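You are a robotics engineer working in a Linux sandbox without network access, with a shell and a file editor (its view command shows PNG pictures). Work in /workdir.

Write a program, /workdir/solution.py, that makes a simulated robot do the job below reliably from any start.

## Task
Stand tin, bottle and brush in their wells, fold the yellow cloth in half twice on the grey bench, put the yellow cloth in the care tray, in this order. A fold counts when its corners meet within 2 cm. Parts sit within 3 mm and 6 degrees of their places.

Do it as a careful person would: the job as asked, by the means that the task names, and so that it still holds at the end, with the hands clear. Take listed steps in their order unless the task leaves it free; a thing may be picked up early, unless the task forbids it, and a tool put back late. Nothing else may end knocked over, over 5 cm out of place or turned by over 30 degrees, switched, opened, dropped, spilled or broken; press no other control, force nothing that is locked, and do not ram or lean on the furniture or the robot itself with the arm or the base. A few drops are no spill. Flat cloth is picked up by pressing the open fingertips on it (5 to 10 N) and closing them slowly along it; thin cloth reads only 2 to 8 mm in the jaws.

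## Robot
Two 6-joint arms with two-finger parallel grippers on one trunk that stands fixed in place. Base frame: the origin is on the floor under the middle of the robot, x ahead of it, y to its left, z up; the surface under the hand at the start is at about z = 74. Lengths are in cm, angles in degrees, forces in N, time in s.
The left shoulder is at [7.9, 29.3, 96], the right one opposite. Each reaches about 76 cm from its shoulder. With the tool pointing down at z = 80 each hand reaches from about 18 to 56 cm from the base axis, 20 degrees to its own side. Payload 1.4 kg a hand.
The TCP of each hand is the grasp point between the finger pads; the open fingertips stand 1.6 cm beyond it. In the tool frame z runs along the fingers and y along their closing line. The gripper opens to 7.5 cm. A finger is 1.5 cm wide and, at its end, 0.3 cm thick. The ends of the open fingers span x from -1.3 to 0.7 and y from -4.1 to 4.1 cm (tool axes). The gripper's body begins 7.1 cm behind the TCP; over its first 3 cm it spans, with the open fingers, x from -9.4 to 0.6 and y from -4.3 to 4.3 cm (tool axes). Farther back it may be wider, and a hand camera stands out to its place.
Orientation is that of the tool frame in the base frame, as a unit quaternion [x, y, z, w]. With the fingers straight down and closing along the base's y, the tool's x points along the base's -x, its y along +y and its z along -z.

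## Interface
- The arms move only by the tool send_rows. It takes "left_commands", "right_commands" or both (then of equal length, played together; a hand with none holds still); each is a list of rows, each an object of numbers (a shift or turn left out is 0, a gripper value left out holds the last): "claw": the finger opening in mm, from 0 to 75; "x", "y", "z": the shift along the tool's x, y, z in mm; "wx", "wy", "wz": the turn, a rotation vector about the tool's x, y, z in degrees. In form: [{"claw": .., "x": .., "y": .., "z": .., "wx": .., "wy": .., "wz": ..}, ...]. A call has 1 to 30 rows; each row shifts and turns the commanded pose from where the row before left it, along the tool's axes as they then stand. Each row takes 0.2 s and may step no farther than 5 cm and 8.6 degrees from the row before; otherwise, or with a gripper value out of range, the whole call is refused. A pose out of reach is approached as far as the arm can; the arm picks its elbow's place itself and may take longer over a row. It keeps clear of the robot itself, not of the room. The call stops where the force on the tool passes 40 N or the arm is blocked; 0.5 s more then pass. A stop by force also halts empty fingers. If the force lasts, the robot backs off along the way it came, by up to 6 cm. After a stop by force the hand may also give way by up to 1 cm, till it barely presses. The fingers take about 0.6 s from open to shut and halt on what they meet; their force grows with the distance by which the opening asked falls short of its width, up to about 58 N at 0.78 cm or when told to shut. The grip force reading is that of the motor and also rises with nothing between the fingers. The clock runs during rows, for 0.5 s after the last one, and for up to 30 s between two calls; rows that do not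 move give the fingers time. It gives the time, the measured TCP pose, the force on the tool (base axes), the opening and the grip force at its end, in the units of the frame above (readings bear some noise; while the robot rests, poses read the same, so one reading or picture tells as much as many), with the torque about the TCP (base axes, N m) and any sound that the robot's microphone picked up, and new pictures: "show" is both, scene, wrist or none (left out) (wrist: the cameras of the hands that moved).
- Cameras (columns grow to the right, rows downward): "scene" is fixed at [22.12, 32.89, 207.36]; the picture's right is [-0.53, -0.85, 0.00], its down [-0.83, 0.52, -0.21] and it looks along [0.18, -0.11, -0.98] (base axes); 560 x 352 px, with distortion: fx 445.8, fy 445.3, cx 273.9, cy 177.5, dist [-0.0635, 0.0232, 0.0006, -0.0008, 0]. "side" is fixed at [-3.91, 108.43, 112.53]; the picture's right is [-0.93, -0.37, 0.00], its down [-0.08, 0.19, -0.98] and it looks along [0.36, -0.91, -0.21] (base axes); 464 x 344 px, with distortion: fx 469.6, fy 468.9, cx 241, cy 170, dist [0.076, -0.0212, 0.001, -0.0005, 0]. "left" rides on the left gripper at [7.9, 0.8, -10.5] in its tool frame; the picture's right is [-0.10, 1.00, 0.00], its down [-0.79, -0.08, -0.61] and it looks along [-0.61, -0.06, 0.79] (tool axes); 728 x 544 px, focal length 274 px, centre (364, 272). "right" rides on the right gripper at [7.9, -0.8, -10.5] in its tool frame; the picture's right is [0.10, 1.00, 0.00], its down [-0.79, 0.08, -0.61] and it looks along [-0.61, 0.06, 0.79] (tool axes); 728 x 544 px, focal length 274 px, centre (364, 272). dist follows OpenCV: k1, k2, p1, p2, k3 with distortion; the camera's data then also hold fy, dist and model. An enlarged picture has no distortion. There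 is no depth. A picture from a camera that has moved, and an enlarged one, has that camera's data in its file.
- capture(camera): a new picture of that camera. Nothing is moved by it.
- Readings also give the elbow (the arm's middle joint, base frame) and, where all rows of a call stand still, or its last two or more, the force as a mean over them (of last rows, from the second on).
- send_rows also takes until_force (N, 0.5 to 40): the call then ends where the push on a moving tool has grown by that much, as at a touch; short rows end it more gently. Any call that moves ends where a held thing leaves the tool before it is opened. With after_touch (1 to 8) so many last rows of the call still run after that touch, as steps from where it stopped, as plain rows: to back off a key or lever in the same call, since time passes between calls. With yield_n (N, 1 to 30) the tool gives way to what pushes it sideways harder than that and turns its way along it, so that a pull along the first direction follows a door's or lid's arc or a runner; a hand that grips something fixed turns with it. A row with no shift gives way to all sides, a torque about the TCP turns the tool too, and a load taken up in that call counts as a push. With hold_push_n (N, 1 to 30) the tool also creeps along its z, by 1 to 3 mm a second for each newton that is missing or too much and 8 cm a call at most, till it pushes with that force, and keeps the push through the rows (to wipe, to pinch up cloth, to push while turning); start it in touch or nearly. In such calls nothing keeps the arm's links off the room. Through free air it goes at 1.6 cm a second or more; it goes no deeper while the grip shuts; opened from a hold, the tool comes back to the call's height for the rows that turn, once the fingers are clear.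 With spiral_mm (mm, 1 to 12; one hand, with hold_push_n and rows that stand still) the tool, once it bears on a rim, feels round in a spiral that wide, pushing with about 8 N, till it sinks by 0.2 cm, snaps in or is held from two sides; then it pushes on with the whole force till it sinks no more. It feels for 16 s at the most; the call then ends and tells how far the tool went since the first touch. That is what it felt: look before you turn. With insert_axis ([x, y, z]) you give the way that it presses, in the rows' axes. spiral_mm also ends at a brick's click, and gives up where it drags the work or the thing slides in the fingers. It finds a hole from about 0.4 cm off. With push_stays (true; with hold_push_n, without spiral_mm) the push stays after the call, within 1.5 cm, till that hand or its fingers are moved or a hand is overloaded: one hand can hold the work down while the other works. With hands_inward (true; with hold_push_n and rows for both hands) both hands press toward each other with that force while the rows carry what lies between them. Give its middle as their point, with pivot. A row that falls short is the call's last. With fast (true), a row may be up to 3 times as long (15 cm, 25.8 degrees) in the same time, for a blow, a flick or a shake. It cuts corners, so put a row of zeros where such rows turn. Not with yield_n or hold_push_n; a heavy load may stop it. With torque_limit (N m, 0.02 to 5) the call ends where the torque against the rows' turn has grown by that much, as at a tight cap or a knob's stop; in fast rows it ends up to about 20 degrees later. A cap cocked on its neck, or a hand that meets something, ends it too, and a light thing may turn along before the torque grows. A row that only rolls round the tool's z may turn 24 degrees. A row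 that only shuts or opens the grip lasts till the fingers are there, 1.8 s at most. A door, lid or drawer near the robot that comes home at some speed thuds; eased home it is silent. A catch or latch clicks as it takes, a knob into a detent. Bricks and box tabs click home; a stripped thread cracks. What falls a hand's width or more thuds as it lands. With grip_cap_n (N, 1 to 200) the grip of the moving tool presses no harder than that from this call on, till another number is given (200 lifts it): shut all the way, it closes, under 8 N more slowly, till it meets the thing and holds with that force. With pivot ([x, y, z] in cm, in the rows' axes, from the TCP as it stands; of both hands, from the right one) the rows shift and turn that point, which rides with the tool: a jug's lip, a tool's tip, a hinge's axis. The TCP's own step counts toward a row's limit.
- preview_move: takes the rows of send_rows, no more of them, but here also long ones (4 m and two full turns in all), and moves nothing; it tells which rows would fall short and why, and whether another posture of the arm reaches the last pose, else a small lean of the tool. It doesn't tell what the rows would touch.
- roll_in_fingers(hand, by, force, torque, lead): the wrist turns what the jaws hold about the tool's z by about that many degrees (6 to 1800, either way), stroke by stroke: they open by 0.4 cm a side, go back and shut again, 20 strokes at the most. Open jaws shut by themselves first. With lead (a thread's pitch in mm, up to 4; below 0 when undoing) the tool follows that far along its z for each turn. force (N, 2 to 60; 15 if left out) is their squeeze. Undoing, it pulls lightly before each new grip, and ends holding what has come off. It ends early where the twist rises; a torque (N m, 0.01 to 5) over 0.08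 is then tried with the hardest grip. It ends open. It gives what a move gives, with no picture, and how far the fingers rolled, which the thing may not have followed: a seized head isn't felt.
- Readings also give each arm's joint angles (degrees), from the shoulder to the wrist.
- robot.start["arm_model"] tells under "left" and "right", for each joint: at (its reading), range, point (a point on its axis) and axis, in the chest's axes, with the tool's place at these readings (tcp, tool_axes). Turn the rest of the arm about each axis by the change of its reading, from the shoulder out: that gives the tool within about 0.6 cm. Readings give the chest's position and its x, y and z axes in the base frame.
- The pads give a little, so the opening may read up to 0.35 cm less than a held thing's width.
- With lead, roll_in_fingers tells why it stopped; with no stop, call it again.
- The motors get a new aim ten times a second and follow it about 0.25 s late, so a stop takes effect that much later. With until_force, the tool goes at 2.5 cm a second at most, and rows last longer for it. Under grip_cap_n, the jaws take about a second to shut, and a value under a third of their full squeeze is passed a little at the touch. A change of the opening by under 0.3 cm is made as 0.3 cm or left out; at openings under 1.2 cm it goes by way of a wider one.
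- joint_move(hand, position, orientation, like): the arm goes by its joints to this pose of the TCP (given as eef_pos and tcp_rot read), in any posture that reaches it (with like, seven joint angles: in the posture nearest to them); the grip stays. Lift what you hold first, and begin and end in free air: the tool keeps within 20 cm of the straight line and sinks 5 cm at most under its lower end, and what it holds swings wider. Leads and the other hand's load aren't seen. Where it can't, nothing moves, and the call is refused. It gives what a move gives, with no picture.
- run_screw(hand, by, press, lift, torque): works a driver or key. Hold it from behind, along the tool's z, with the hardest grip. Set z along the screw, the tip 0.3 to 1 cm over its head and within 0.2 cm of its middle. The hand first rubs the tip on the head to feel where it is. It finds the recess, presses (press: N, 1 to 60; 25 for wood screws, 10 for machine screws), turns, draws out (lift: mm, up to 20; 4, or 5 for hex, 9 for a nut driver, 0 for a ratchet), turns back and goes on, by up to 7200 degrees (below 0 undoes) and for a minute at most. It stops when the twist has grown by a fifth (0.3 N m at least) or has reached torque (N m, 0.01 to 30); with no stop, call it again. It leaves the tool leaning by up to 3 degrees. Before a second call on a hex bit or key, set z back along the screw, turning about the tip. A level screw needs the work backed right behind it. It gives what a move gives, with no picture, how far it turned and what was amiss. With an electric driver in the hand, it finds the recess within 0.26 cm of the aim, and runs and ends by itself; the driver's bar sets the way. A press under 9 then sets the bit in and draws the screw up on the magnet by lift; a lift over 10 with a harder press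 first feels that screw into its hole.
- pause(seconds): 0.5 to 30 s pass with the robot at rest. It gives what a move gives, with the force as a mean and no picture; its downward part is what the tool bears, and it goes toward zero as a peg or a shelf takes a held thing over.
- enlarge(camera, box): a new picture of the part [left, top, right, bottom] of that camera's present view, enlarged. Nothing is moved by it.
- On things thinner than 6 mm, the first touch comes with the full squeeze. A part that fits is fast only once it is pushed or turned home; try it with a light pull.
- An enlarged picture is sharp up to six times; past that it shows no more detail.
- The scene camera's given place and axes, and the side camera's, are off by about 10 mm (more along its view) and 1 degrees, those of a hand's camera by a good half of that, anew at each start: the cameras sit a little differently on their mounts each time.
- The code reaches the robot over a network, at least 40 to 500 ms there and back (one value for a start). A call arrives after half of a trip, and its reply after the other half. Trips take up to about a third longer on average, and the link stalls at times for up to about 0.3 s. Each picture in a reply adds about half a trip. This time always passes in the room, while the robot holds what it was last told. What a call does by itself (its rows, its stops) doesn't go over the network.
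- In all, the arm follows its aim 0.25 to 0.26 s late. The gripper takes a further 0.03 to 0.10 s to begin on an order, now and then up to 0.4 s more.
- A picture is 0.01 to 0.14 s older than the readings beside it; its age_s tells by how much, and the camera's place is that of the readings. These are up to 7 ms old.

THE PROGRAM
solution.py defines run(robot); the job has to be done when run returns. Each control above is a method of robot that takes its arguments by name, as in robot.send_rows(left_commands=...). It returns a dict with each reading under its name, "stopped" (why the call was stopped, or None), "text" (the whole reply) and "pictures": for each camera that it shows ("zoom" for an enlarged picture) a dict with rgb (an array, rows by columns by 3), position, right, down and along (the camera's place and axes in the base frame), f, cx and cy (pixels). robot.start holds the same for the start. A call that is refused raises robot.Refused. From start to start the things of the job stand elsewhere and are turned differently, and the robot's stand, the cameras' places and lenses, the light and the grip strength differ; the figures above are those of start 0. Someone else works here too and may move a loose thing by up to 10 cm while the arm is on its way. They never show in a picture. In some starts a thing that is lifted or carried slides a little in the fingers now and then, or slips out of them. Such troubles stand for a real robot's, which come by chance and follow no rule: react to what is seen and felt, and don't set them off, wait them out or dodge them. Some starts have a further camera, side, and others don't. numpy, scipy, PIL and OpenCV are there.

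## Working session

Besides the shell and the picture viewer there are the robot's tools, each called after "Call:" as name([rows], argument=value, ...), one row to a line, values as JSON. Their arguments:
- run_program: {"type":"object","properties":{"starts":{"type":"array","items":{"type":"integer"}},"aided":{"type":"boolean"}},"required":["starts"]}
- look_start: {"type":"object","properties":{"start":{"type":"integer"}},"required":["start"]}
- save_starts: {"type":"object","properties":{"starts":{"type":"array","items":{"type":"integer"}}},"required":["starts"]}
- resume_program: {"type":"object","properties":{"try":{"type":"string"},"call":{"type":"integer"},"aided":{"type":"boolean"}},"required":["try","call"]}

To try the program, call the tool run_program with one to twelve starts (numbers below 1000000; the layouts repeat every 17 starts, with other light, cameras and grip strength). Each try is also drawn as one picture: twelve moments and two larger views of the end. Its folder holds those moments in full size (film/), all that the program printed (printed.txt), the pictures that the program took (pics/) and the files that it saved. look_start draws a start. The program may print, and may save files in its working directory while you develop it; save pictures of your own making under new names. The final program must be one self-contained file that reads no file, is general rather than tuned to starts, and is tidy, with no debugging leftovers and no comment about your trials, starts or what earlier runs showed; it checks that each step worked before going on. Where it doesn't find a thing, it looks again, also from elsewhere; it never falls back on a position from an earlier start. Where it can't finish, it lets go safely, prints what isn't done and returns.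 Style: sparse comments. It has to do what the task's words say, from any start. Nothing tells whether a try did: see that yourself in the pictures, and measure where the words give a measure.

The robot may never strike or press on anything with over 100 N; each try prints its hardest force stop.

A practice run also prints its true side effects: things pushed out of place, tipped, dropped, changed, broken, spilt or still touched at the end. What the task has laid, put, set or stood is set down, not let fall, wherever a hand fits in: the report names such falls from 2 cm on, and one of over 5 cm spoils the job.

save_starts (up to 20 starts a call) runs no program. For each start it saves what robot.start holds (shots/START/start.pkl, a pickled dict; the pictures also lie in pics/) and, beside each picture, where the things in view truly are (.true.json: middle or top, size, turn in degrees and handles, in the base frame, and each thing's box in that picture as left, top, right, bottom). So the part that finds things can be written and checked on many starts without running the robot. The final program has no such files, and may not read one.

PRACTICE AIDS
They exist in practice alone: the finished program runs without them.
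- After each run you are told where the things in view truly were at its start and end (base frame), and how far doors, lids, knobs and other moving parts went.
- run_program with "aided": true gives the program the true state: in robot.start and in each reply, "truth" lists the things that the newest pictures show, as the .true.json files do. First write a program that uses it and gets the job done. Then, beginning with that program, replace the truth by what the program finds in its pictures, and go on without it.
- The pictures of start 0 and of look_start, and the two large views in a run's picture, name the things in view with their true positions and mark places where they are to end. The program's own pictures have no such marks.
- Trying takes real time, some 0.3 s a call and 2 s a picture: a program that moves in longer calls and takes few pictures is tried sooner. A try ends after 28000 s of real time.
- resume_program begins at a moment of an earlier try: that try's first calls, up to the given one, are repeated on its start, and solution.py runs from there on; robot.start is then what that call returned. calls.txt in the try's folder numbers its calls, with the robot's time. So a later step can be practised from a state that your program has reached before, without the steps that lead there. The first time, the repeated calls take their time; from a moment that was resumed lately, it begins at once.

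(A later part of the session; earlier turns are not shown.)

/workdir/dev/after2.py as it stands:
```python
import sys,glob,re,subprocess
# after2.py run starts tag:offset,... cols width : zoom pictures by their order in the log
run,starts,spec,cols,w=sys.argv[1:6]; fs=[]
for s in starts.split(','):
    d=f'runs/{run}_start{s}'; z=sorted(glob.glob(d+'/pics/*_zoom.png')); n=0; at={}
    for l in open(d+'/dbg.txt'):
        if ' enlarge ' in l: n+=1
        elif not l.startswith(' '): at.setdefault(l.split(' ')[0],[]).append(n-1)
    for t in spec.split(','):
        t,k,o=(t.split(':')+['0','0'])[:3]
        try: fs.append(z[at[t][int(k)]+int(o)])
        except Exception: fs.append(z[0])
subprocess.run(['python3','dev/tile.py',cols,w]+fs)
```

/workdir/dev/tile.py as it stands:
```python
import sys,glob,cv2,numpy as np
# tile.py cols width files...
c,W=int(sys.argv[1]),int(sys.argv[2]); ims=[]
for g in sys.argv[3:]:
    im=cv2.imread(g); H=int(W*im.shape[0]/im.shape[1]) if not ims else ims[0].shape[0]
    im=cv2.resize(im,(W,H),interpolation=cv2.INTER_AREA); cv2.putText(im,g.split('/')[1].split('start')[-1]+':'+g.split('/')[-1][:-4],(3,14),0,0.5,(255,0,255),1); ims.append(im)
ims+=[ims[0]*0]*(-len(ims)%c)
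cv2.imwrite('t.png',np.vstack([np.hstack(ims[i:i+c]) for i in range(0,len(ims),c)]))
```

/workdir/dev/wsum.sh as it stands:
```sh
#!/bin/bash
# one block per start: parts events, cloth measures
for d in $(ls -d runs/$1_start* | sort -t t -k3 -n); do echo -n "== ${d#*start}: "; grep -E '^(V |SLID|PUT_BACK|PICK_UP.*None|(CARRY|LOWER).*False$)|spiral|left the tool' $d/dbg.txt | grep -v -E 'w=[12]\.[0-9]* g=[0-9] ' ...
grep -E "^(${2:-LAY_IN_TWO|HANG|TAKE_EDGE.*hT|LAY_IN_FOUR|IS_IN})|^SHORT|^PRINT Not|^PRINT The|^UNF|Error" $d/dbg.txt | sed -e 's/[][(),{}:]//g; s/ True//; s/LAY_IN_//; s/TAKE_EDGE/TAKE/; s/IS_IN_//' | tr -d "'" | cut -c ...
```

Call:
run_program(starts=[0,1,2,3,4,5,6,7,8,9,10,11], aided=true)

```text
start 0: the program ran to its end; ended at 218 s after 170 calls; force stops 0; side effects: none; picture: runs/048_start0/film.png
truly, at the start (base frame, cm): green wax tin middle [28.4, 0.7, 75.2], turned -108.0 degrees; wooden polishing brush middle [29.3, -17.4, 75.4], turned 47.0 degrees; leather cream bottle middle [30.2, -25.4, 77.4], turned -87.0 degrees; yellow cloth middle [41.6, 27.6, 74.1], its own corners [[28.5, 45.5, 74.1], [23.9, 15.6, 74.1], [53.9, 10.4, 74.1], [58.4, 40.3, 74.1]], 100% lying open; grey bench top [63.8, 0.3, 74.0], turned -90.0 degrees; care tray top [47.5, -7.0, 74.6], turned -90.0 degrees; wooden care tray middle [47.5, -14.2, 75.2], turned -90.0 degrees
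truly, at the end (base frame, cm): green wax tin middle [28.4, 0.7, 75.2], turned -108.0 degrees; wooden polishing brush middle [29.3, -17.4, 75.4], turned 47.0 degrees; leather cream bottle middle [30.2, -25.4, 77.4], turned -87.0 degrees; yellow cloth middle [36.1, 19.7, 74.9], its own corners [[28.0, 26.8, 74.8], [41.1, 24.0, 74.1], [31.2, 30.7, 74.2], [29.7, 27.6, 74.1]], 32% lying open; grey bench top [63.8, 0.3, 74.0], turned -90.0 degrees; care tray top [47.5, -7.0, 74.6], turned -90.0 degrees; wooden care tray middle [47.5, -14.2, 75.2], turned -90.0 degrees

start 1: the program ran to its end; ended at 340 s after 239 calls; force stops 0; side effects: none; picture: runs/048_start1/film.png
truly, at the start (base frame, cm): green wax tin middle [38.7, -9.0, 75.2], turned -86.0 degrees; wooden polishing brush middle [40.3, -30.0, 75.4], turned 2.0 degrees; leather cream bottle middle [38.3, -39.3, 77.4], turned -66.0 degrees; yellow cloth middle [53.2, 15.3, 74.1], its own corners [[37.3, 30.7, 74.1], [37.8, 0.5, 74.1], [68.2, 0.4, 74.1], [67.6, 30.7, 74.1]], 100% lying open; grey bench top [73.7, -9.7, 74.0], turned -90.0 degrees; care tray top [57.5, -17.0, 74.6], turned -90.0 degrees; wooden care tray middle [57.5, -24.2, 75.2], turned -90.0 degrees
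truly, at the end (base frame, cm): green wax tin middle [38.7, -9.0, 75.2], turned -86.0 degrees; wooden polishing brush middle [40.3, -30.0, 75.4], turned 2.0 degrees; leather cream bottle middle [38.3, -39.3, 77.4], turned -66.0 degrees; yellow cloth middle [59.5, -16.8, 75.3], its own corners [[53.1, -8.4, 74.7], [52.9, -10.8, 74.7], [54.5, -7.4, 74.7], [52.7, -10.1, 74.8]], 27% lying open; grey bench top [73.7, -9.7, 74.0], turned -90.0 degrees; care tray top [58.4, -16.6, 74.6], turned -92.0 degrees; glue brush middle [14.2, 70.6, 76.3], turned -170.0 degrees; white charger middle [27.7, 81.8, 86.6], turned -90.0 degrees; crusted glue pot middle [-8.1, 79.6, 81.3], turned 180.0 degrees; glue-caked board middle [-8.3, 79.6, 77.0], turned -179.0 degrees; wooden care tray middle [58.2, -23.8, 75.2], turned -92.0 degrees

start 2: the program ran to its end; ended at 260 s after 170 calls; force stops 0; side effects: none; picture: runs/048_start2/film.png
truly, at the start (base frame, cm): green wax tin middle [35.9, -5.9, 75.2], turned -87.0 degrees; wooden polishing brush middle [34.9, -18.1, 75.4], turned 150.0 degrees; leather cream bottle middle [33.8, -34.1, 77.4], turned -108.0 degrees; yellow cloth middle [53.1, 21.5, 74.1], its own corners [[38.0, 37.8, 74.1], [36.9, 7.5, 74.1], [67.3, 5.8, 74.1], [68.4, 36.1, 74.1]], 100% lying open; grey bench top [68.7, -4.7, 74.0], turned -90.0 degrees; care tray top [52.5, -12.0, 74.6], turned -90.0 degrees; wooden care tray middle [52.5, -19.2, 75.2], turned -90.0 degrees
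truly, at the end (base frame, cm): green wax tin middle [35.9, -5.9, 75.2], turned -87.0 degrees; wooden polishing brush middle [34.9, -18.1, 75.4], turned 150.0 degrees; leather cream bottle middle [33.8, -34.1, 77.4], turned -108.0 degrees; yellow cloth middle [40.1, 12.7, 74.8], its own corners [[31.8, 18.4, 75.8], [31.9, 18.5, 74.8], [43.2, 27.7, 74.1], [47.8, 11.2, 75.8]], 35% lying open; grey bench top [68.7, -4.7, 74.0], turned -90.0 degrees; care tray top [52.5, -12.0, 74.6], turned -90.0 degrees; glue brush middle [9.2, 75.6, 76.3], turned -170.0 degrees; white charger middle [22.7, 86.8, 86.6], turned -90.0 degrees; wooden care tray middle [52.5, -19.2, 75.2], turned -90.0 degrees
truly, parts that move: brown mailer right front ear turns from 90 (shut) to 0 (open) degrees: -0 at the start, -0 to -0 on the way, -0 at the end; brown mailer front wall turns from 90 (shut) to 0 (open) degrees: 0 at the start, 0 to 0 on the way, 0 at the end

start 3: the program ran to its end; ended at 347 s after 229 calls; force stops 0; side effects: none; picture: runs/048_start3/film.png
truly, at the start (base frame, cm): green wax tin middle [37.1, -15.5, 75.2], turned -101.0 degrees; wooden polishing brush middle [39.1, -28.6, 75.4], turned -126.0 degrees; leather cream bottle middle [42.6, -36.1, 77.4], turned -73.0 degrees; yellow cloth middle [54.0, 18.8, 74.1], its own corners [[37.0, 33.1, 74.1], [39.7, 2.9, 74.1], [70.0, 5.0, 74.1], [67.3, 35.2, 74.1]], 100% lying open; grey bench top [73.7, -9.7, 74.0], turned -90.0 degrees; care tray top [57.5, -17.0, 74.6], turned -90.0 degrees; wooden care tray middle [57.5, -24.2, 75.2], turned -90.0 degrees
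truly, at the end (base frame, cm): green wax tin middle [37.1, -15.5, 75.2], turned -101.0 degrees; wooden polishing brush middle [39.1, -28.6, 75.4], turned -126.0 degrees; leather cream bottle middle [42.6, -36.1, 77.4], turned -73.0 degrees; yellow cloth middle [58.0, -17.8, 75.1], its own corners [[48.5, -12.9, 74.7], [53.2, -9.8, 74.8], [52.9, -9.5, 75.4], [51.3, -10.2, 75.0]], 29% lying open; grey bench top [73.7, -9.7, 74.0], turned -90.0 degrees; care tray top [57.6, -17.2, 74.6], turned -90.0 degrees; glue brush middle [14.2, 70.6, 76.3], turned -170.0 degrees; white charger middle [27.7, 81.8, 86.6], turned -90.0 degrees; crusted glue pot middle [-8.1, 79.6, 81.3], turned 180.0 degrees; glue-caked board middle [-8.3, 79.6, 77.0], turned -179.0 degrees; wooden care tray middle [57.6, -24.4, 75.2], turned -90.0 degrees

start 4: the program ran to its end; ended at 261 s after 170 calls; force stops 0; side effects: none; picture: runs/048_start4/film.png
truly, at the start (base frame, cm): green wax tin middle [39.8, -11.7, 75.2], turned -80.0 degrees; wooden polishing brush middle [40.3, -25.4, 75.4], turned -136.0 degrees; leather cream bottle middle [42.4, -36.7, 77.4], turned -73.0 degrees; yellow cloth middle [53.2, 19.4, 74.1], its own corners [[37.5, 35.1, 74.1], [37.6, 4.8, 74.1], [67.9, 4.3, 74.1], [67.9, 34.5, 74.1]], 100% lying open; grey bench top [73.7, -9.7, 74.0], turned -90.0 degrees; care tray top [57.5, -17.0, 74.6], turned -90.0 degrees; wooden care tray middle [57.5, -24.2, 75.2], turned -90.0 degrees
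truly, at the end (base frame, cm): green wax tin middle [39.8, -11.7, 75.2], turned -80.0 degrees; wooden polishing brush middle [40.3, -25.4, 75.4], turned -136.0 degrees; leather cream bottle middle [42.4, -36.7, 77.4], turned -73.0 degrees; yellow cloth middle [44.9, 7.6, 74.8], its own corners [[37.2, 14.4, 74.1], [38.5, 14.5, 74.1], [44.5, 21.9, 74.1], [53.2, 5.6, 75.5]], 33% lying open; grey bench top [73.7, -9.7, 74.0], turned -90.0 degrees; care tray top [57.5, -17.0, 74.6], turned -90.0 degrees; glue brush middle [14.2, 70.6, 76.3], turned -170.0 degrees; white charger middle [27.7, 81.8, 86.6], turned -90.0 degrees; crusted glue pot middle [-8.1, 79.6, 81.3], turned 180.0 degrees; wooden care tray middle [57.5, -24.2, 75.2], turned -90.0 degrees; glue-caked board middle [-8.3, 79.6, 77.0], turned -179.0 degrees

start 5: the program ran to its end; ended at 248 s after 162 calls; force stops 0; side effects: none; picture: runs/048_start5/film.png
truly, at the start (base frame, cm): green wax tin middle [39.3, -16.3, 75.2], turned -105.0 degrees; wooden polishing brush middle [40.0, -29.9, 75.4], turned 47.0 degrees; leather cream bottle middle [40.9, -39.4, 77.4], turned -84.0 degrees; yellow cloth middle [54.2, 11.4, 74.1], its own corners [[38.5, 27.0, 74.1], [38.6, -3.2, 74.1], [69.0, -3.7, 74.1], [68.9, 26.6, 74.1]], 100% lying open; grey bench top [73.7, -9.7, 74.0], turned -90.0 degrees; care tray top [57.5, -17.0, 74.6], turned -90.0 degrees
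truly, at the end (base frame, cm): green wax tin middle [39.3, -16.3, 75.2], turned -105.0 degrees; wooden polishing brush middle [40.0, -29.9, 75.4], turned 47.0 degrees; leather cream bottle middle [40.9, -39.4, 77.4], turned -84.0 degrees; yellow cloth middle [47.6, 9.0, 74.8], its own corners [[48.2, 20.6, 74.1], [38.6, 13.6, 74.1], [45.0, 21.4, 74.2], [54.7, 6.0, 74.8]], 30% lying open; grey bench top [73.7, -9.7, 74.0], turned -90.0 degrees; care tray top [57.5, -17.0, 74.6], turned -90.0 degrees; glue brush middle [14.2, 70.6, 76.3], turned -170.0 degrees; white charger middle [27.7, 81.8, 86.6], turned -90.0 degrees; crusted glue pot middle [-8.1, 79.6, 81.3], turned 180.0 degrees; glue-caked board middle [-8.3, 79.6, 77.0], turned -179.0 degrees

start 6: the program ran to its end; ended at 375 s after 254 calls; force stops 0; side effects: none; picture: runs/048_start6/film.png
truly, at the start (base frame, cm): green wax tin middle [35.3, -5.2, 75.2], turned -113.0 degrees; wooden polishing brush middle [34.1, -18.5, 75.4], turned -114.0 degrees; leather cream bottle middle [36.0, -28.0, 77.4], turned -86.0 degrees; yellow cloth middle [53.0, 25.0, 74.1], its own corners [[33.6, 35.8, 74.1], [42.0, 6.7, 74.1], [71.3, 14.5, 74.1], [63.0, 43.6, 74.1]], 100% lying open; grey bench top [68.8, 0.3, 74.0], turned -90.0 degrees; care tray top [52.5, -7.0, 74.6], turned -90.0 degrees; wooden care tray middle [52.5, -14.2, 75.2], turned -90.0 degrees
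truly, at the end (base frame, cm): green wax tin middle [35.3, -5.2, 75.2], turned -113.0 degrees; wooden polishing brush middle [34.1, -18.5, 75.4], turned -114.0 degrees; leather cream bottle middle [36.0, -28.0, 77.4], turned -86.0 degrees; yellow cloth middle [52.4, -8.0, 75.1], its own corners [[43.3, -2.9, 74.8], [43.8, -2.2, 74.8], [44.0, -2.3, 74.9], [46.1, -1.6, 75.0]], 27% lying open; grey bench top [68.8, 0.3, 74.0], turned -90.0 degrees; care tray top [52.6, -7.3, 74.6], turned -90.0 degrees

start 7: the program ran to its end; ended at 342 s after 257 calls; force stops 0; side effects: none; picture: runs/048_start7/film.png
truly, at the start (base frame, cm): green wax tin middle [39.6, -16.5, 75.2], turned -90.0 degrees; wooden polishing brush middle [39.1, -28.1, 75.4], turned 129.0 degrees; leather cream bottle middle [39.2, -36.9, 77.4], turned -101.0 degrees; yellow cloth middle [55.9, 14.1, 74.1], its own corners [[36.8, 25.4, 74.1], [44.4, -3.9, 74.1], [74.0, 3.2, 74.1], [66.4, 32.5, 74.1]], 100% lying open; grey bench top [73.7, -9.7, 74.0], turned -90.0 degrees; care tray top [57.5, -17.0, 74.6], turned -90.0 degrees
truly, at the end (base frame, cm): green wax tin middle [39.6, -16.5, 75.2], turned -90.0 degrees; wooden polishing brush middle [39.1, -28.1, 75.4], turned 129.0 degrees; leather cream bottle middle [39.2, -36.9, 77.4], turned -101.0 degrees; yellow cloth middle [59.2, -17.2, 75.1], its own corners [[52.7, -9.2, 74.8], [52.8, -10.5, 74.9], [53.5, -9.1, 75.2], [54.5, -9.0, 74.9]], 26% lying open; grey bench top [73.7, -9.7, 74.0], turned -90.0 degrees; care tray top [57.8, -17.1, 74.6], turned -91.0 degrees; glue brush middle [14.2, 70.6, 76.3], turned -170.0 degrees; white charger middle [27.7, 81.8, 86.6], turned -90.0 degrees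; crusted glue pot middle [-8.1, 79.6, 81.3], turned 180.0 degrees; glue-caked board middle [-8.3, 79.6, 77.0], turned -179.0 degrees; wooden care tray middle [57.7, -24.3, 75.2], turned -91.0 degrees

start 8: the program ran to its end; ended at 240 s after 155 calls; force stops 0; side effects: none; picture: runs/048_start8/film.png
truly, at the start (base frame, cm): green wax tin middle [38.9, -13.2, 75.2], turned -73.0 degrees; wooden polishing brush middle [37.7, -28.7, 75.4], turned -7.0 degrees; leather cream bottle middle [41.9, -38.1, 77.4], turned -104.0 degrees; yellow cloth middle [50.4, 15.3, 74.1], its own corners [[33.3, 29.5, 74.1], [36.2, -0.6, 74.1], [66.5, 1.6, 74.1], [63.7, 31.7, 74.1]], 100% lying open; grey bench top [73.7, -9.7, 74.0], turned -90.0 degrees; care tray top [57.5, -17.0, 74.6], turned -90.0 degrees; wooden care tray middle [57.5, -24.2, 75.2], turned -90.0 degrees
truly, at the end (base frame, cm): green wax tin middle [38.9, -13.2, 75.2], turned -73.0 degrees; wooden polishing brush middle [37.7, -28.7, 75.4], turned -7.0 degrees; leather cream bottle middle [41.9, -38.1, 77.4], turned -104.0 degrees; yellow cloth middle [45.3, 7.1, 74.8], its own corners [[36.1, 12.8, 75.1], [36.4, 12.6, 75.0], [48.9, 21.9, 74.1], [53.6, 5.9, 75.4]], 35% lying open; grey bench top [73.7, -9.7, 74.0], turned -90.0 degrees; care tray top [57.5, -17.0, 74.6], turned -90.0 degrees

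start 9: the program ran to its end; ended at 406 s after 246 calls; force stops 0; side effects: none; picture: runs/048_start9/film.png
truly, at the start (base frame, cm): green wax tin middle [27.8, -16.7, 75.2], turned -108.0 degrees; wooden polishing brush middle [30.3, -30.4, 75.4], turned 147.0 degrees; leather cream bottle middle [28.3, -40.7, 77.4], turned -88.0 degrees; yellow cloth middle [46.8, 11.5, 74.1], its own corners [[34.3, 29.8, 74.1], [28.7, 0.1, 74.1], [58.5, -6.1, 74.1], [64.0, 23.6, 74.1]], 100% lying open; grey bench top [63.7, -14.7, 74.0], turned -90.0 degrees; care tray top [47.5, -22.0, 74.6], turned -90.0 degrees; wooden care tray middle [47.5, -29.2, 75.2], turned -90.0 degrees
truly, at the end (base frame, cm): green wax tin middle [27.8, -16.7, 75.2], turned -108.0 degrees; wooden polishing brush middle [30.3, -30.4, 75.4], turned 147.0 degrees; leather cream bottle middle [28.3, -40.7, 77.4], turned -88.0 degrees; yellow cloth middle [50.3, -21.5, 75.2], its own corners [[43.1, -14.1, 74.7], [42.6, -14.7, 74.7], [44.7, -13.9, 75.0], [47.2, -12.6, 75.0]], 27% lying open; grey bench top [63.7, -14.7, 74.0], turned -90.0 degrees; care tray top [48.2, -22.0, 74.6], turned -91.0 degrees; glue brush middle [4.2, 65.6, 76.3], turned -170.0 degrees; wooden care tray middle [48.0, -29.2, 75.2], turned -91.0 degrees; crusted glue pot middle [-18.1, 74.6, 81.3], turned 180.0 degrees; glue-caked board middle [-18.3, 74.6, 77.0], turned -179.0 degrees; thread spool middle [15.4, 93.3, 79.6], turned 180.0 degrees

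start 10: the program ran to its end; ended at 387 s after 253 calls; force stops 0; side effects: none; picture: runs/048_start10/film.png
truly, at the start (base frame, cm): green wax tin middle [32.2, -11.1, 75.2], turned -94.0 degrees; wooden polishing brush middle [33.9, -24.1, 75.4], turned 65.0 degrees; leather cream bottle middle [33.9, -32.2, 77.4], turned -118.0 degrees; yellow cloth middle [47.7, 21.5, 74.1], its own corners [[38.1, 41.4, 74.1], [28.2, 12.8, 74.1], [56.7, 2.4, 74.1], [66.6, 31.0, 74.1]], 100% lying open; grey bench top [68.7, -4.7, 74.0], turned -90.0 degrees; care tray top [52.5, -12.0, 74.6], turned -90.0 degrees; wooden care tray middle [52.5, -19.2, 75.2], turned -90.0 degrees
truly, at the end (base frame, cm): green wax tin middle [32.2, -11.1, 75.2], turned -94.0 degrees; wooden polishing brush middle [33.9, -24.1, 75.4], turned 65.0 degrees; leather cream bottle middle [33.9, -32.2, 77.4], turned -118.0 degrees; yellow cloth middle [53.9, -12.9, 75.3], its own corners [[44.3, -7.9, 74.7], [48.9, -5.7, 74.7], [47.5, -4.7, 74.7], [48.2, -5.7, 75.0]], 29% lying open; grey bench top [68.7, -4.7, 74.0], turned -90.0 degrees; care tray top [52.8, -12.2, 74.6], turned -91.0 degrees; wooden care tray middle [52.7, -19.4, 75.2], turned -91.0 degrees
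truly, parts that move: brown mailer front wall turns from 90 (shut) to 0 (open) degrees: 0 at the start, 0 to 0 on the way, 0 at the end

start 11: the program ran to its end; ended at 248 s after 171 calls; force stops 0; side effects: none; picture: runs/048_start11/film.png
truly, at the start (base frame, cm): green wax tin middle [40.8, -14.8, 75.2], turned -110.0 degrees; wooden polishing brush middle [39.9, -28.7, 75.4], turned -38.0 degrees; leather cream bottle middle [39.5, -38.2, 77.4], turned -64.0 degrees; yellow cloth middle [56.2, 13.7, 74.1], its own corners [[39.7, 28.5, 74.1], [41.4, -1.7, 74.1], [71.8, -0.5, 74.1], [70.0, 29.7, 74.1]], 100% lying open; grey bench top [73.7, -9.7, 74.0], turned -90.0 degrees; care tray top [57.5, -17.0, 74.6], turned -90.0 degrees; wooden care tray middle [57.5, -24.2, 75.2], turned -90.0 degrees
truly, at the end (base frame, cm): green wax tin middle [41.5, -8.5, 75.2], turned -111.0 degrees; wooden polishing brush middle [39.9, -28.7, 75.4], turned -38.0 degrees; leather cream bottle middle [39.5, -38.2, 77.4], turned -64.0 degrees; yellow cloth middle [46.9, 9.5, 75.1], its own corners [[41.6, 18.2, 74.1], [42.0, 15.0, 75.5], [49.3, 23.1, 74.1], [39.1, 7.2, 75.0]], 28% lying open; grey bench top [73.7, -9.7, 74.0], turned -90.0 degrees; care tray top [57.5, -17.0, 74.6], turned -90.0 degrees; glue brush middle [14.2, 70.6, 76.3], turned -170.0 degrees; white charger middle [27.7, 81.8, 86.6], turned -90.0 degrees; crusted glue pot middle [-8.1, 79.6, 81.3], turned 180.0 degrees; glue-caked board middle [-8.3, 79.6, 77.0], turned -179.0 degrees; wooden care tray middle [57.5, -24.2, 75.2], turned -90.0 degrees
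```

```bash
cd /workdir; dev/wsum.sh 048 'LAY_IN_TWO|HANG|TAKE_EDGE|TURN_|LAY_IN_FOUR|IS_IN|PAT'; python3 dev/after2.py 048 0,2,4,5,8 LAY_IN_TWO,TAKE_EDGE,TURN_STRIP_OVER,LAY_IN_FOUR 4 400
```

```text
== 0: V ASIDE=0.1 END_INSET=4.5 TOW_HEIGHT=5 BPAT=0|
TWO -1.0 -0.5 0.0 0.8 0.3 0.5
TAKE 0.29 from tip -0.0 -4.0 2.4 -1.3 -1.8 1.3
HANG free 8.3 0.9 3.0 held -3.1 -2.3 0.3 dragged 11.3 -2.9 -0.1
TURN_STRIP_OVER -2.0 2.0 free 3.2 11.3 -0.1
FOUR hT 4.2 -2.8 0.6 hB 3.2 -1.2 -0.1 fT 5.7 10.5 -0.1 max 13.4 dir -96
PRINT Not done fold the cloth a second time put the cloth in the tray the cloth was not seen lying as it should.
== 1: V ASIDE=0.7 END_INSET=4.5 TOW_HEIGHT=16 BPAT=0|
TWO 0.7 0.8 0.3 -0.2 1.2 0.3
TAKE 0.25 from tip -2.4 -3.7 1.3 -0.9 -3.9 1.2
HANG free 2.3 -1.5 2.8 held 0.2 1.4 0.2 dragged -1.0 -3.2 0.0
TURN_STRIP_OVER 2.0 2.1 free 3.1 -1.3 0.0
FOUR hT -0.7 -1.2 0.0 hB 1.9 -1.2 0.0 fT 3.2 -1.0 0.0 max 3.9 dir -97
TAKE 0.29 hT 0.5 -1.7 0.0 hB 1.9 -1.1 0.0 fT 3.3 -0.8 0.0 max 3.4
TRAY hT 1.0 -1.6 -0.1 hB 2.8 -1.7 0.0 fT 3.5 -1.5 -0.1 max 3.8 at -5.4 14.5 0.8
PAT x 0.8 seen -0.0 got 1.4 fB 0.3 hT 1.0 -1.5 0.0 hB 2.7 -1.8 0.1 fT 3.4 -1.6 0.0 max 3.8 tray 0.1
SHORT "right hand out of reach approached as far as the arm can row 1 row 1 the arm cant take that pose from this posture; short by 1.3 cm and 1.0 degrees"
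SHORT right hand out of reach approached as far as the arm can row 2 row 2 joint 4 at its end 1 is at the shoulder; short by 1.9 cm and 1.0 degrees
SHORT right hand out of reach approached as far as the arm can row 1 row 1 joint 4 at its end 1 is at the shoulder; short by 0.8 cm and 1.0 degrees
PAT x 1.2 seen 0.1 got 1.5 fB 0.9 hT 1.0 -1.4 0.0 hB 2.7 -1.9 0.1 fT 3.4 -1.6 0.0 max 3.8 tray 0.6
PAT y 1.2 seen -0.2 got -0.1 fB -0.1 hT 1.0 -1.4 0.0 hB 2.7 -1.8 0.1 fT 3.4 -1.6 0.0 max 3.8 tray 0.1
TRAY hT 1.0 -1.4 0.0 hB 2.7 -1.8 0.1 fT 3.4 -1.6 0.0 max 3.8 at -4.2 15.0 0.7
== 2: V ASIDE=1.2 END_INSET=4.5 TOW_HEIGHT=5 BPAT=0|
TWO 0.4 1.0 0.0 -0.9 1.6 0.0
TAKE 0.29 from tip -1.7 -4.0 0.2 -3.0 -4.0 -2.5
HANG free -6.6 3.3 9.2 held -11.5 3.7 19.5 dragged -11.1 -3.7 7.5
TURN_STRIP_OVER 11.1 8.2 free 9.3 -11.2 0.8
FOUR hT 9.4 -11.3 1.7 hB 16.4 4.8 1.7 fT 9.3 -11.2 0.7 max 17.5 dir -90
PRINT Not done fold the cloth a second time put the cloth in the tray the cloth was not seen lying as it should.
== 3: V ASIDE=0.1 END_INSET=5.0 TOW_HEIGHT=16 BPAT=0|SLIP#136|
TWO -0.6 -0.2 0.1 0.4 0.4 0.3
TAKE 0.39 from tip -2.9 -3.8 1.4 -2.5 -2.2 -0.8
HANG free 3.4 -2.0 0.5 held -2.1 -0.2 2.2 dragged 1.7 -0.0 -0.3
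TURN_STRIP_OVER -2.1 -0.7 free 0.2 1.8 -0.3
FOUR hT 1.2 -1.7 0.4 hB 0.8 -0.2 0.2 fT 0.4 1.6 0.0 max 3.4 dir -87
TAKE 0.31 hT 2.2 -1.7 0.0 hB 1.3 -0.9 0.1 fT 0.1 1.7 0.0 max 4.0
TRAY hT 4.0 -3.7 -0.2 hB 1.0 -1.1 0.1 fT 0.4 0.9 -0.2 max 5.8 at -7.1 13.2 0.8
SHORT right hand out of reach approached as far as the arm can row 1 row 1 joint 4 at its end 1 is at the shoulder; short by 0.5 cm and 0.0 degrees
PAT x 1.6 seen 2.6 got 0.1 fB 1.5 hT 3.4 -4.4 -0.7 hB 0.7 -1.6 -0.4 fT 0.3 0.3 -0.6 max 5.6 tray 0.1
PAT y 1.2 seen 0.8 got 0.3 fB 0.1 hT 3.4 -4.4 -0.7 hB 0.7 -1.6 -0.4 fT 0.3 0.3 -0.6 max 5.6 tray 0.2
TRAY hT 3.4 -4.4 -0.7 hB 0.7 -1.6 -0.4 fT 0.3 0.3 -0.6 max 5.6 at -6.0 13.6 1.0
== 4: V ASIDE=0.7 END_INSET=5.0 TOW_HEIGHT=5 BPAT=0|
TWO 0.3 0.7 0.1 -0.1 1.3 0.3
TAKE 0.22 from tip -2.7 -3.8 0.4 -3.1 -4.6 -2.6
HANG free -5.3 -2.5 7.6 held -14.9 1.7 17.7 dragged -5.3 -4.3 5.8
TURN_STRIP_OVER 7.6 7.1 free 7.5 -5.8 0.0
FOUR hT 7.7 -7.1 0.0 hB 16.1 9.1 1.4 fT 7.5 -5.8 0.0 max 18.5 dir -90
PRINT Not done fold the cloth a second time put the cloth in the tray the cloth was not seen lying as it should.
== 5: V ASIDE=1.2 END_INSET=5.0 TOW_HEIGHT=16 BPAT=0|
TWO 0.5 1.1 0.1 -0.3 1.7 0.6
TAKE 0.22 from tip -3.0 -3.7 0.6 -2.6 -4.7 -2.6
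HANG free -6.1 -2.7 7.7 held -13.7 1.9 19.1 dragged -6.3 -2.2 6.4
TURN_STRIP_OVER 8.3 7.0 free 7.9 -6.6 0.0
HANG free -5.5 -2.4 7.7 held -14.4 -0.7 18.9 dragged -5.9 -2.8 6.4
TURN_STRIP_OVER 8.3 7.1 free 7.7 -6.4 -0.1
HANG free -5.2 -2.0 7.4 held -14.5 1.0 19.2 dragged -6.1 -3.7 6.2
TURN_STRIP_OVER 8.2 7.1 free 7.8 -6.4 -0.3
PRINT Not done fold the cloth a second time put the cloth in the tray the strips free end would not lie flat.
== 6: V ASIDE=0.1 END_INSET=4.5 TOW_HEIGHT=5 BPAT=1.5|
TWO -1.5 -0.6 0.0 0.2 0.2 0.2
TAKE 0.61 from tip -0.9 -4.3 1.1 -1.0 -2.5 0.1
HANG free 0.9 -2.2 0.3 held -1.9 -0.5 0.8 dragged -0.5 -0.6 -0.1
TURN_STRIP_OVER 1.1 -0.5 free 0.6 -0.5 -0.1
FOUR hT -1.4 0.8 -0.2 hB -0.9 2.8 -0.2 fT 0.6 -0.5 -0.2 max 3.6 dir -86
PAT x 1.5 seen -0.2 got -0.2 fB 0.0 hT -1.4 0.8 -0.2 hB -0.9 2.8 -0.2 fT 0.6 -0.5 -0.2 max 3.6 tray 0.0
TAKE 1.05 hT -0.4 0.1 0.0 hB -0.7 2.4 0.1 fT 0.7 -0.5 -0.1 max 3.2
TRAY hT 0.3 -0.3 0.0 hB -0.6 2.0 0.1 fT -0.1 -0.3 -0.2 max 2.5 at -8.0 12.5 0.9
PAT x 1.6 seen 0.2 got 1.7 fB -0.2 hT 0.6 -0.7 -0.1 hB -0.7 2.0 0.1 fT -0.1 -0.3 -0.1 max 3.0 tray 0.2
PAT y 1.2 seen -0.2 got 0.3 fB 0.1 hT 0.6 -0.7 -0.1 hB -0.7 2.1 0.1 fT -0.1 -0.2 -0.1 max 3.1 tray 0.1
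TRAY hT 0.6 -0.7 -0.1 hB -0.7 2.1 0.1 fT -0.1 -0.2 -0.1 max 3.1 at -8.2 11.9 0.9
== 7: V ASIDE=0.7 END_INSET=4.5 TOW_HEIGHT=16 BPAT=1.5|
TWO 0.2 0.6 0.0 -0.0 1.2 0.3
TAKE 0.29 from tip -0.7 -3.7 -0.7 -1.1 -2.9 -1.3
HANG free -0.6 -0.6 1.9 held -1.0 -0.4 0.3 dragged -0.7 -1.8 0.1
TURN_STRIP_OVER 4.8 -0.9 free 1.9 -0.9 0.2
FOUR hT 1.7 -1.0 0.4 hB 0.6 0.8 0.2 fT 1.9 -0.8 0.1 max 2.1 dir -96
PAT x 1.5 seen -0.0 got 0.3 fB 0.0 hT 1.7 -0.9 0.4 hB 0.7 0.8 0.2 fT 1.9 -0.8 0.1 max 2.1 tray 0.0
TAKE 0.4 hT 1.8 -1.1 0.5 hB 0.8 0.5 0.2 fT 1.9 -1.0 0.2 max 2.2
TRAY hT 0.4 -0.7 -0.3 hB 0.1 1.2 -0.1 fT 1.6 -0.5 -0.2 max 2.3 at -4.6 15.0 0.8
PAT x 1.6 seen 0.1 got 1.5 fB 0.4 hT 0.3 -0.6 -0.2 hB -0.0 1.1 -0.1 fT 1.6 -0.5 -0.2 max 2.3 tray 0.2
PAT y 1.2 seen -0.1 got 0.1 fB 0.2 hT 0.1 -0.8 -0.4 hB -0.1 1.0 -0.3 fT 1.4 -0.7 -0.3 max 2.3 tray 0.0
TRAY hT 0.1 -0.8 -0.4 hB -0.1 1.0 -0.3 fT 1.4 -0.7 -0.3 max 2.3 at -4.1 14.7 0.9
== 8: V ASIDE=1.2 END_INSET=4.5 TOW_HEIGHT=5 BPAT=1.5|
TWO -0.1 1.0 0.1 -0.6 1.8 0.5
TAKE 0.26 from tip -1.9 -4.3 0.2 -2.4 -3.9 -2.4
HANG free -6.2 3.9 8.7 held -16.4 -0.8 17.8 dragged -11.8 -6.3 7.2
TURN_STRIP_OVER 11.8 7.5 free 9.3 -12.2 1.2
FOUR hT 8.4 -13.3 1.0 hB 16.2 3.8 1.3 fT 8.6 -13.0 0.9 max 18.8 dir -87
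PRINT Not done fold the cloth a second time put the cloth in the tray the cloth was not seen lying as it should.
== 9: V ASIDE=0.1 END_INSET=5.0 TOW_HEIGHT=16 BPAT=1.5|SLIP#194|
TWO -1.3 -0.4 0.0 -0.2 0.6 0.1
TAKE 0.44 from tip -2.5 -3.7 1.5 -2.1 -1.8 0.6
HANG free 1.0 -1.1 0.3 held -1.6 0.3 1.1 dragged -0.2 -0.3 -0.2
TURN_STRIP_OVER 1.4 -1.3 free 0.3 -0.2 -0.2
FOUR hT -0.9 0.6 -0.1 hB -0.9 2.3 -0.1 fT 0.4 -0.3 -0.1 max 2.9 dir -88
PAT x 1.5 seen -0.2 got 0.8 fB 0.2 hT -1.0 0.4 -0.1 hB -0.9 2.2 -0.1 fT 0.3 -0.2 -0.1 max 2.7 tray 0.0
TAKE 1.04 hT -0.8 0.2 0.0 hB -1.1 2.0 -0.1 fT 0.3 -0.2 -0.1 max 2.6
TRAY hT 0.5 -1.5 -0.2 hB -1.2 2.6 0.1 fT 1.1 -1.9 -0.2 max 5.0 at -3.9 15.4 0.8
PAT x 0.8 seen 0.2 got 0.4 fB 0.1 hT 0.5 -1.4 -0.2 hB -1.2 2.7 0.1 fT 1.1 -1.9 -0.2 max 5.1 tray 0.2
PAT x 1.2 seen 0.0 got 0.9 fB 0.7 hT 0.5 -1.5 -0.2 hB -1.1 2.6 0.1 fT 1.0 -2.0 -0.2 max 5.0 tray 0.4
PAT y 1.2 seen 1.0 got 0.5 fB 0.3 hT 0.2 -1.6 -0.3 hB -1.4 2.5 0.0 fT 0.8 -2.1 -0.3 max 5.1 tray 0.0
TRAY hT 0.2 -1.6 -0.3 hB -1.4 2.5 0.0 fT 0.8 -2.1 -0.3 max 5.1 at -3.1 15.4 0.8
== 10: V ASIDE=0.7 END_INSET=5.0 TOW_HEIGHT=5 BPAT=1.5|
TWO -0.5 0.3 0.0 -0.6 1.0 0.0
TAKE 0.24 from tip -0.4 -4.6 2.3 -0.2 -3.6 1.7
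HANG free 4.8 1.3 0.8 held -1.0 0.1 0.5 dragged 1.9 -1.1 0.0
TURN_STRIP_OVER -1.6 -0.0 free 1.1 1.8 0.0
FOUR hT 0.5 -0.6 0.2 hB 0.8 0.5 0.2 fT 1.2 1.7 0.0 max 2.4 dir -89
PAT x 1.5 seen 0.1 got 0.5 fB 0.0 hT 0.4 -0.6 0.4 hB 0.7 0.5 0.2 fT 1.2 1.7 0.0 max 2.5 tray 0.0
TAKE 0.34 hT 1.4 -1.0 0.0 hB 0.9 0.9 0.2 fT 1.2 1.9 0.0 max 2.9
TRAY hT 3.3 -3.0 0.0 hB 1.1 1.0 0.3 fT 1.1 1.8 0.0 max 5.3 at -5.6 13.3 0.8
PAT x 1.6 seen 3.0 got 1.3 fB 0.6 hT 3.2 -3.3 0.0 hB 1.0 0.6 0.3 fT 1.0 1.4 0.0 max 5.2 tray 0.2
PAT y 1.2 seen 2.6 got 0.4 fB 0.1 hT 3.2 -3.2 0.0 hB 1.0 0.7 0.3 fT 1.0 1.4 0.0 max 5.1 tray 0.1
TRAY hT 3.2 -3.2 0.0 hB 1.0 0.7 0.3 fT 1.0 1.4 0.0 max 5.1 at -5.3 13.2 0.8
== 11: V ASIDE=1.2 END_INSET=5.0 TOW_HEIGHT=16 BPAT=1.5|
TWO 0.3 1.1 0.1 -0.5 1.7 0.4
TAKE 0.22 from tip -3.1 -4.3 0.6 -2.6 -5.1 -2.4
HANG free -5.3 5.8 7.4 held 1.3 3.4 19.2 dragged -7.3 -3.1 8.9
TURN_STRIP_OVER 12.2 7.9 free 8.3 -7.9 1.8
FOUR hT 4.7 -7.8 0.0 hB 15.6 -10.7 0.9 fT 7.9 -7.5 1.4 max 18.9 dir -90
PRINT Not done fold the cloth a second time put the cloth in the tray the cloth was not seen lying as it should.
```

View /workdir/t.png

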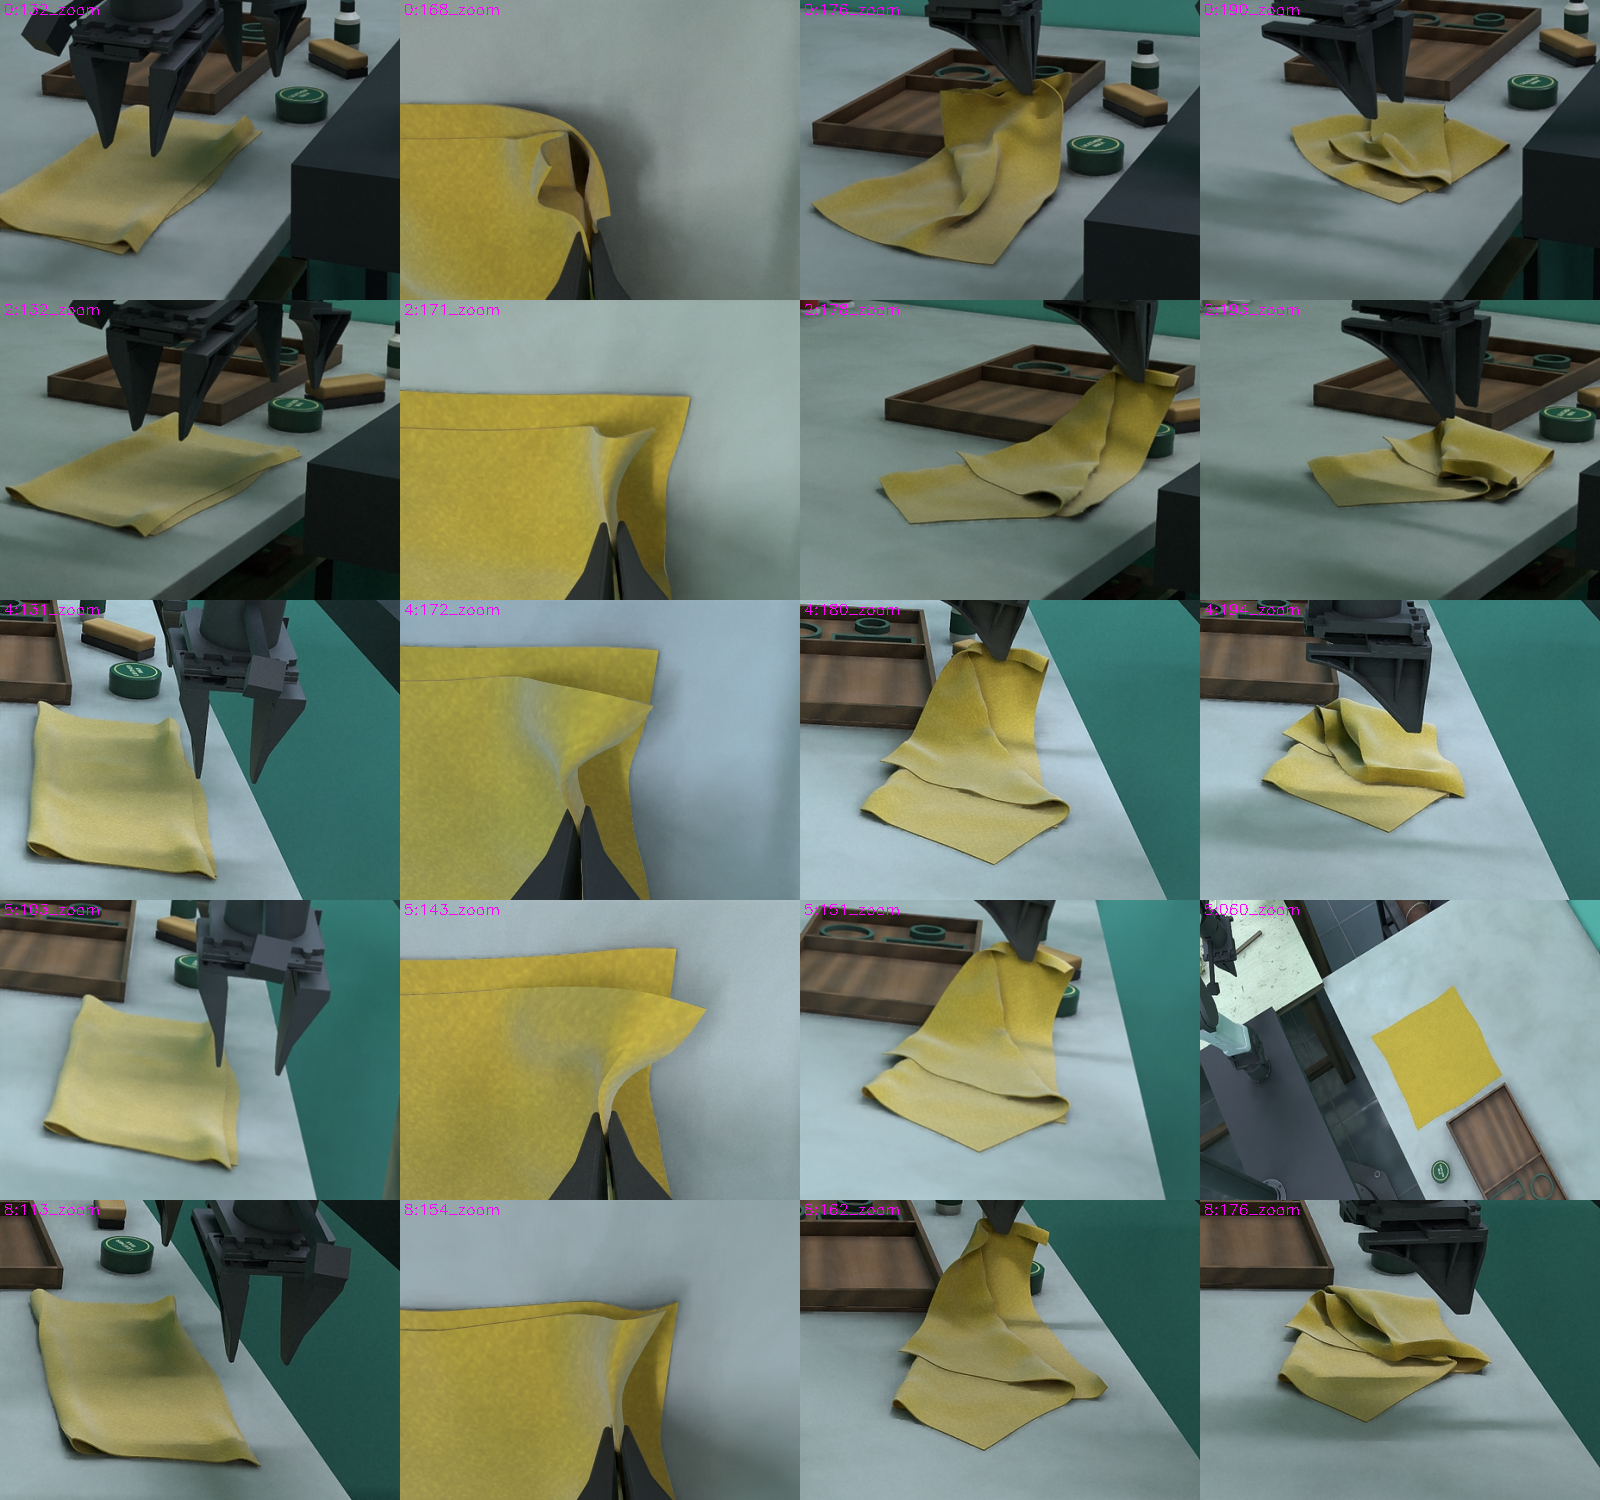

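```bash
cd /workdir; ls -lt --time-style=+%d_%H:%M dev/*.py | awk '{print $6,$7,$5}' | grep -E 'dev/(x|c|y|t1|t2)' | head -50 | tr '\n' ';'; echo; for r in $(ls runs | cut -d_ -f1 | sort -u); do echo -n "$r:$(ls -d runs/${r}_* | wc -l):$(date -r $(ls -d runs/${r}_* | head -1) +%H:%M) "; done; echo; ls runs/030*; grep -h '"""' bak/src_[a-f]/i_folding.py 2>/dev/null | sort -u | cut -c1-170
```

```text
25_07:05 dev/y4.py 7035;25_06:42 dev/c1.py 3480;25_06:42 dev/y2.py 285;25_06:17 dev/y3.py 2980;25_05:46 dev/c2.py 4415;25_04:45 dev/y1.py 340;25_03:11 dev/x15.py 493;25_03:11 dev/cl8.py 6091;25_02:56 dev/x16.py 1579;25_02:44 dev/t25.py 595;25_02:44 dev/cl6.py 8440;25_02:24 dev/x14.py 644;25_02:24 dev/cl7.py 6430;25_01:06 dev/t21.py 716;25_01:04 dev/t24.py 1198;25_01:03 dev/t22.py 904;25_00:59 dev/t23.py 817;25_00:55 dev/t20.py 3754;25_00:54 dev/t19.py 345;25_00:33 dev/x13.py 494;25_00:18 dev/x12.py 554;25_00:18 dev/cl5.py 6979;25_00:13 dev/x11.py 1860;25_00:07 dev/t18.py 941;24_23:54 dev/x10.py 570;24_23:54 dev/cl4.py 6803;24_23:48 dev/t17.py 855;24_23:35 dev/x9.py 1521;24_23:23 dev/x8.py 437;24_23:23 dev/cl3.py 12128;24_23:20 dev/t16.py 939;24_23:13 dev/x7.py 1115;24_22:50 dev/cl1.py 9749;24_22:50 dev/x6.py 532;24_22:50 dev/cl2.py 7398;24_22:35 dev/x5.py 730;24_22:11 dev/x4.py 581;24_22:11 dev/cl0.py 7521;24_22:03 dev/x3.py 4011;24_21:53 dev/x2.py 1914;24_21:46 dev/x1.py 1166;24_21:45 dev/t15.py 593;24_21:43 dev/t14.py 962;24_21:43 dev/t13.py 669;24_21:41 dev/t12.py 1255;24_21:37 dev/t11.py 2642;24_21:37 dev/t10.py 1261;24_21:21 dev/t2.py 768;24_21:17 dev/t1.py 318;
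002:1:21:13 003:1:21:18 004:1:21:21 005:1:21:24 006:1:21:28 007:6:21:32 008:3:21:51 009:2:21:59 010:4:22:07 011:12:22:19 012:12:22:44 013:12:22:59 014:2:23:18 015:12:23:29 016:10:23:44 017:12:00:03 018:3:00:12 019:3:00:15 020:12:00:28 021:12:00:42 022:6:00:47 023:6:00:52 024:1:01:02 025:12:01:16 026:12:01:52 027:10:02:06 028:8:02:16 029:12:02:34 030:12:02:53 031:5:03:08 032:8:03:30 033:6:03:49 034:8:04:31 035:12:04:49 036:12:05:21 037:1:05:32 038:1:05:42 039:12:05:48 040:12:06:06 041:12:06:28 042:12:06:52 043:12:07:19 044:12:07:25 045:12:07:44 046:12:08:04 047:12:08:23 048:12:08:45 
runs/030_start0:
calls.txt
dbg.txt
film
film.png
pics
printed.txt
solution.py

runs/030_start1:
calls.txt
dbg.txt
film
film.png
pics
printed.txt
solution.py

runs/030_start10:
calls.txt
dbg.txt
film
film.png
pics
printed.txt
solution.py

runs/030_start11:
calls.txt
dbg.txt
film
film.png
pics
printed.txt
solution.py

runs/030_start2:
calls.txt
dbg.txt
film
film.png
pics
printed.txt
solution.py

runs/030_start3:
calls.txt
dbg.txt
film
film.png
pics
printed.txt
solution.py

runs/030_start4:
calls.txt
dbg.txt
film
film.png
pics
printed.txt
solution.py

runs/030_start5:
calls.txt
dbg.txt
film
film.png
pics
printed.txt
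solution.py

runs/030_start6:
calls.txt
dbg.txt
film
film.png
pics
printed.txt
solution.py

runs/030_start7:
calls.txt
dbg.txt
film
film.png
pics
printed.txt
solution.py

runs/030_start8:
calls.txt
dbg.txt
film
film.png
pics
printed.txt
solution.py

runs/030_start9:
calls.txt
dbg.txt
film
film.png
pics
printed.txt
solution.py
        """Closes the fingers slowly: the inner ones stay, and the outer ones sweep in."""
        """Corrects the force, and takes out a share of what the fingertips trail behind."""
        """The pose with the lower fingertip this far out from the bench's edge and this high."""
    """A point on the bench's edge near a guess, seen by the left hand from afar and then from close by."""
    """Brings empty hands above these poses."""
    """Brings the strip's left end out over the bench's edge. Returns the strip and that edge."""
    """Drags the strip under the fingertips until its left end has gone so far, or they have slid up to an end."""
    """Drags the strip under the fingertips, their straight backs leading."""
    """Drags the strip until its left end stands out over the bench's edge. Returns the strip and that edge."""
    """Finds the cloth near a place from above, as a sheet of about this size. Returns it with the view."""
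    """Finds the cloth near a place from above, as a sheet of about this size."""
    """Folds the open cloth so that its edges meet at this place. Returns the strip's middle and length."""
    """Folds the strip into a stack with its middle at this place. Returns its middle and the way to its crease."""
    """Folds the strip so that its ends meet at this place. Returns the stack's middle and way."""
    """Grips both layers of the strip's end where it stands out. Returns the hand's lean and inset, or None."""
    """Hands that bear on the bench with a steady force."""
    """Lets the cloth hang, lays its lower half from this place on, and brings the held half back over it."""
    """Lets the strip hang, lays its lower half from this corner along a way, and brings the held half back."""
    """Lets the strip hang, lays its lower half from this place along a way, and brings the held half back."""
    """Lifts the upper finger off the held end, and draws the lower one out from under it."""
    """Looks down on these points from as close by as shows them all."""
    """One fingertip on the bench just outside an edge of the cloth, and the other this deep on the cloth."""
    """Opens the outer fingers, which lays the held edge out flat, and lifts the hands."""
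    """Pinches up all layers at this point of a crease. Returns the hand's pose, or None."""
    """Pinches up all layers of an edge, this far along it from a corner. Returns whether they are held."""
    """Pinches up the cloth's near corners with hands that face each other. Returns their poses, or None."""
    """Pulls the strip by its crease until its left end stands out over the bench's edge."""
    """Slides the open cloth by its near corners until the middle of its near edge is at this place."""
    """The fingertips at a point, closing along a way and slanting toward it."""
    """The open cloth, from the scene camera or else from the left hand."""
    """The x of the bench's near edge."""
```

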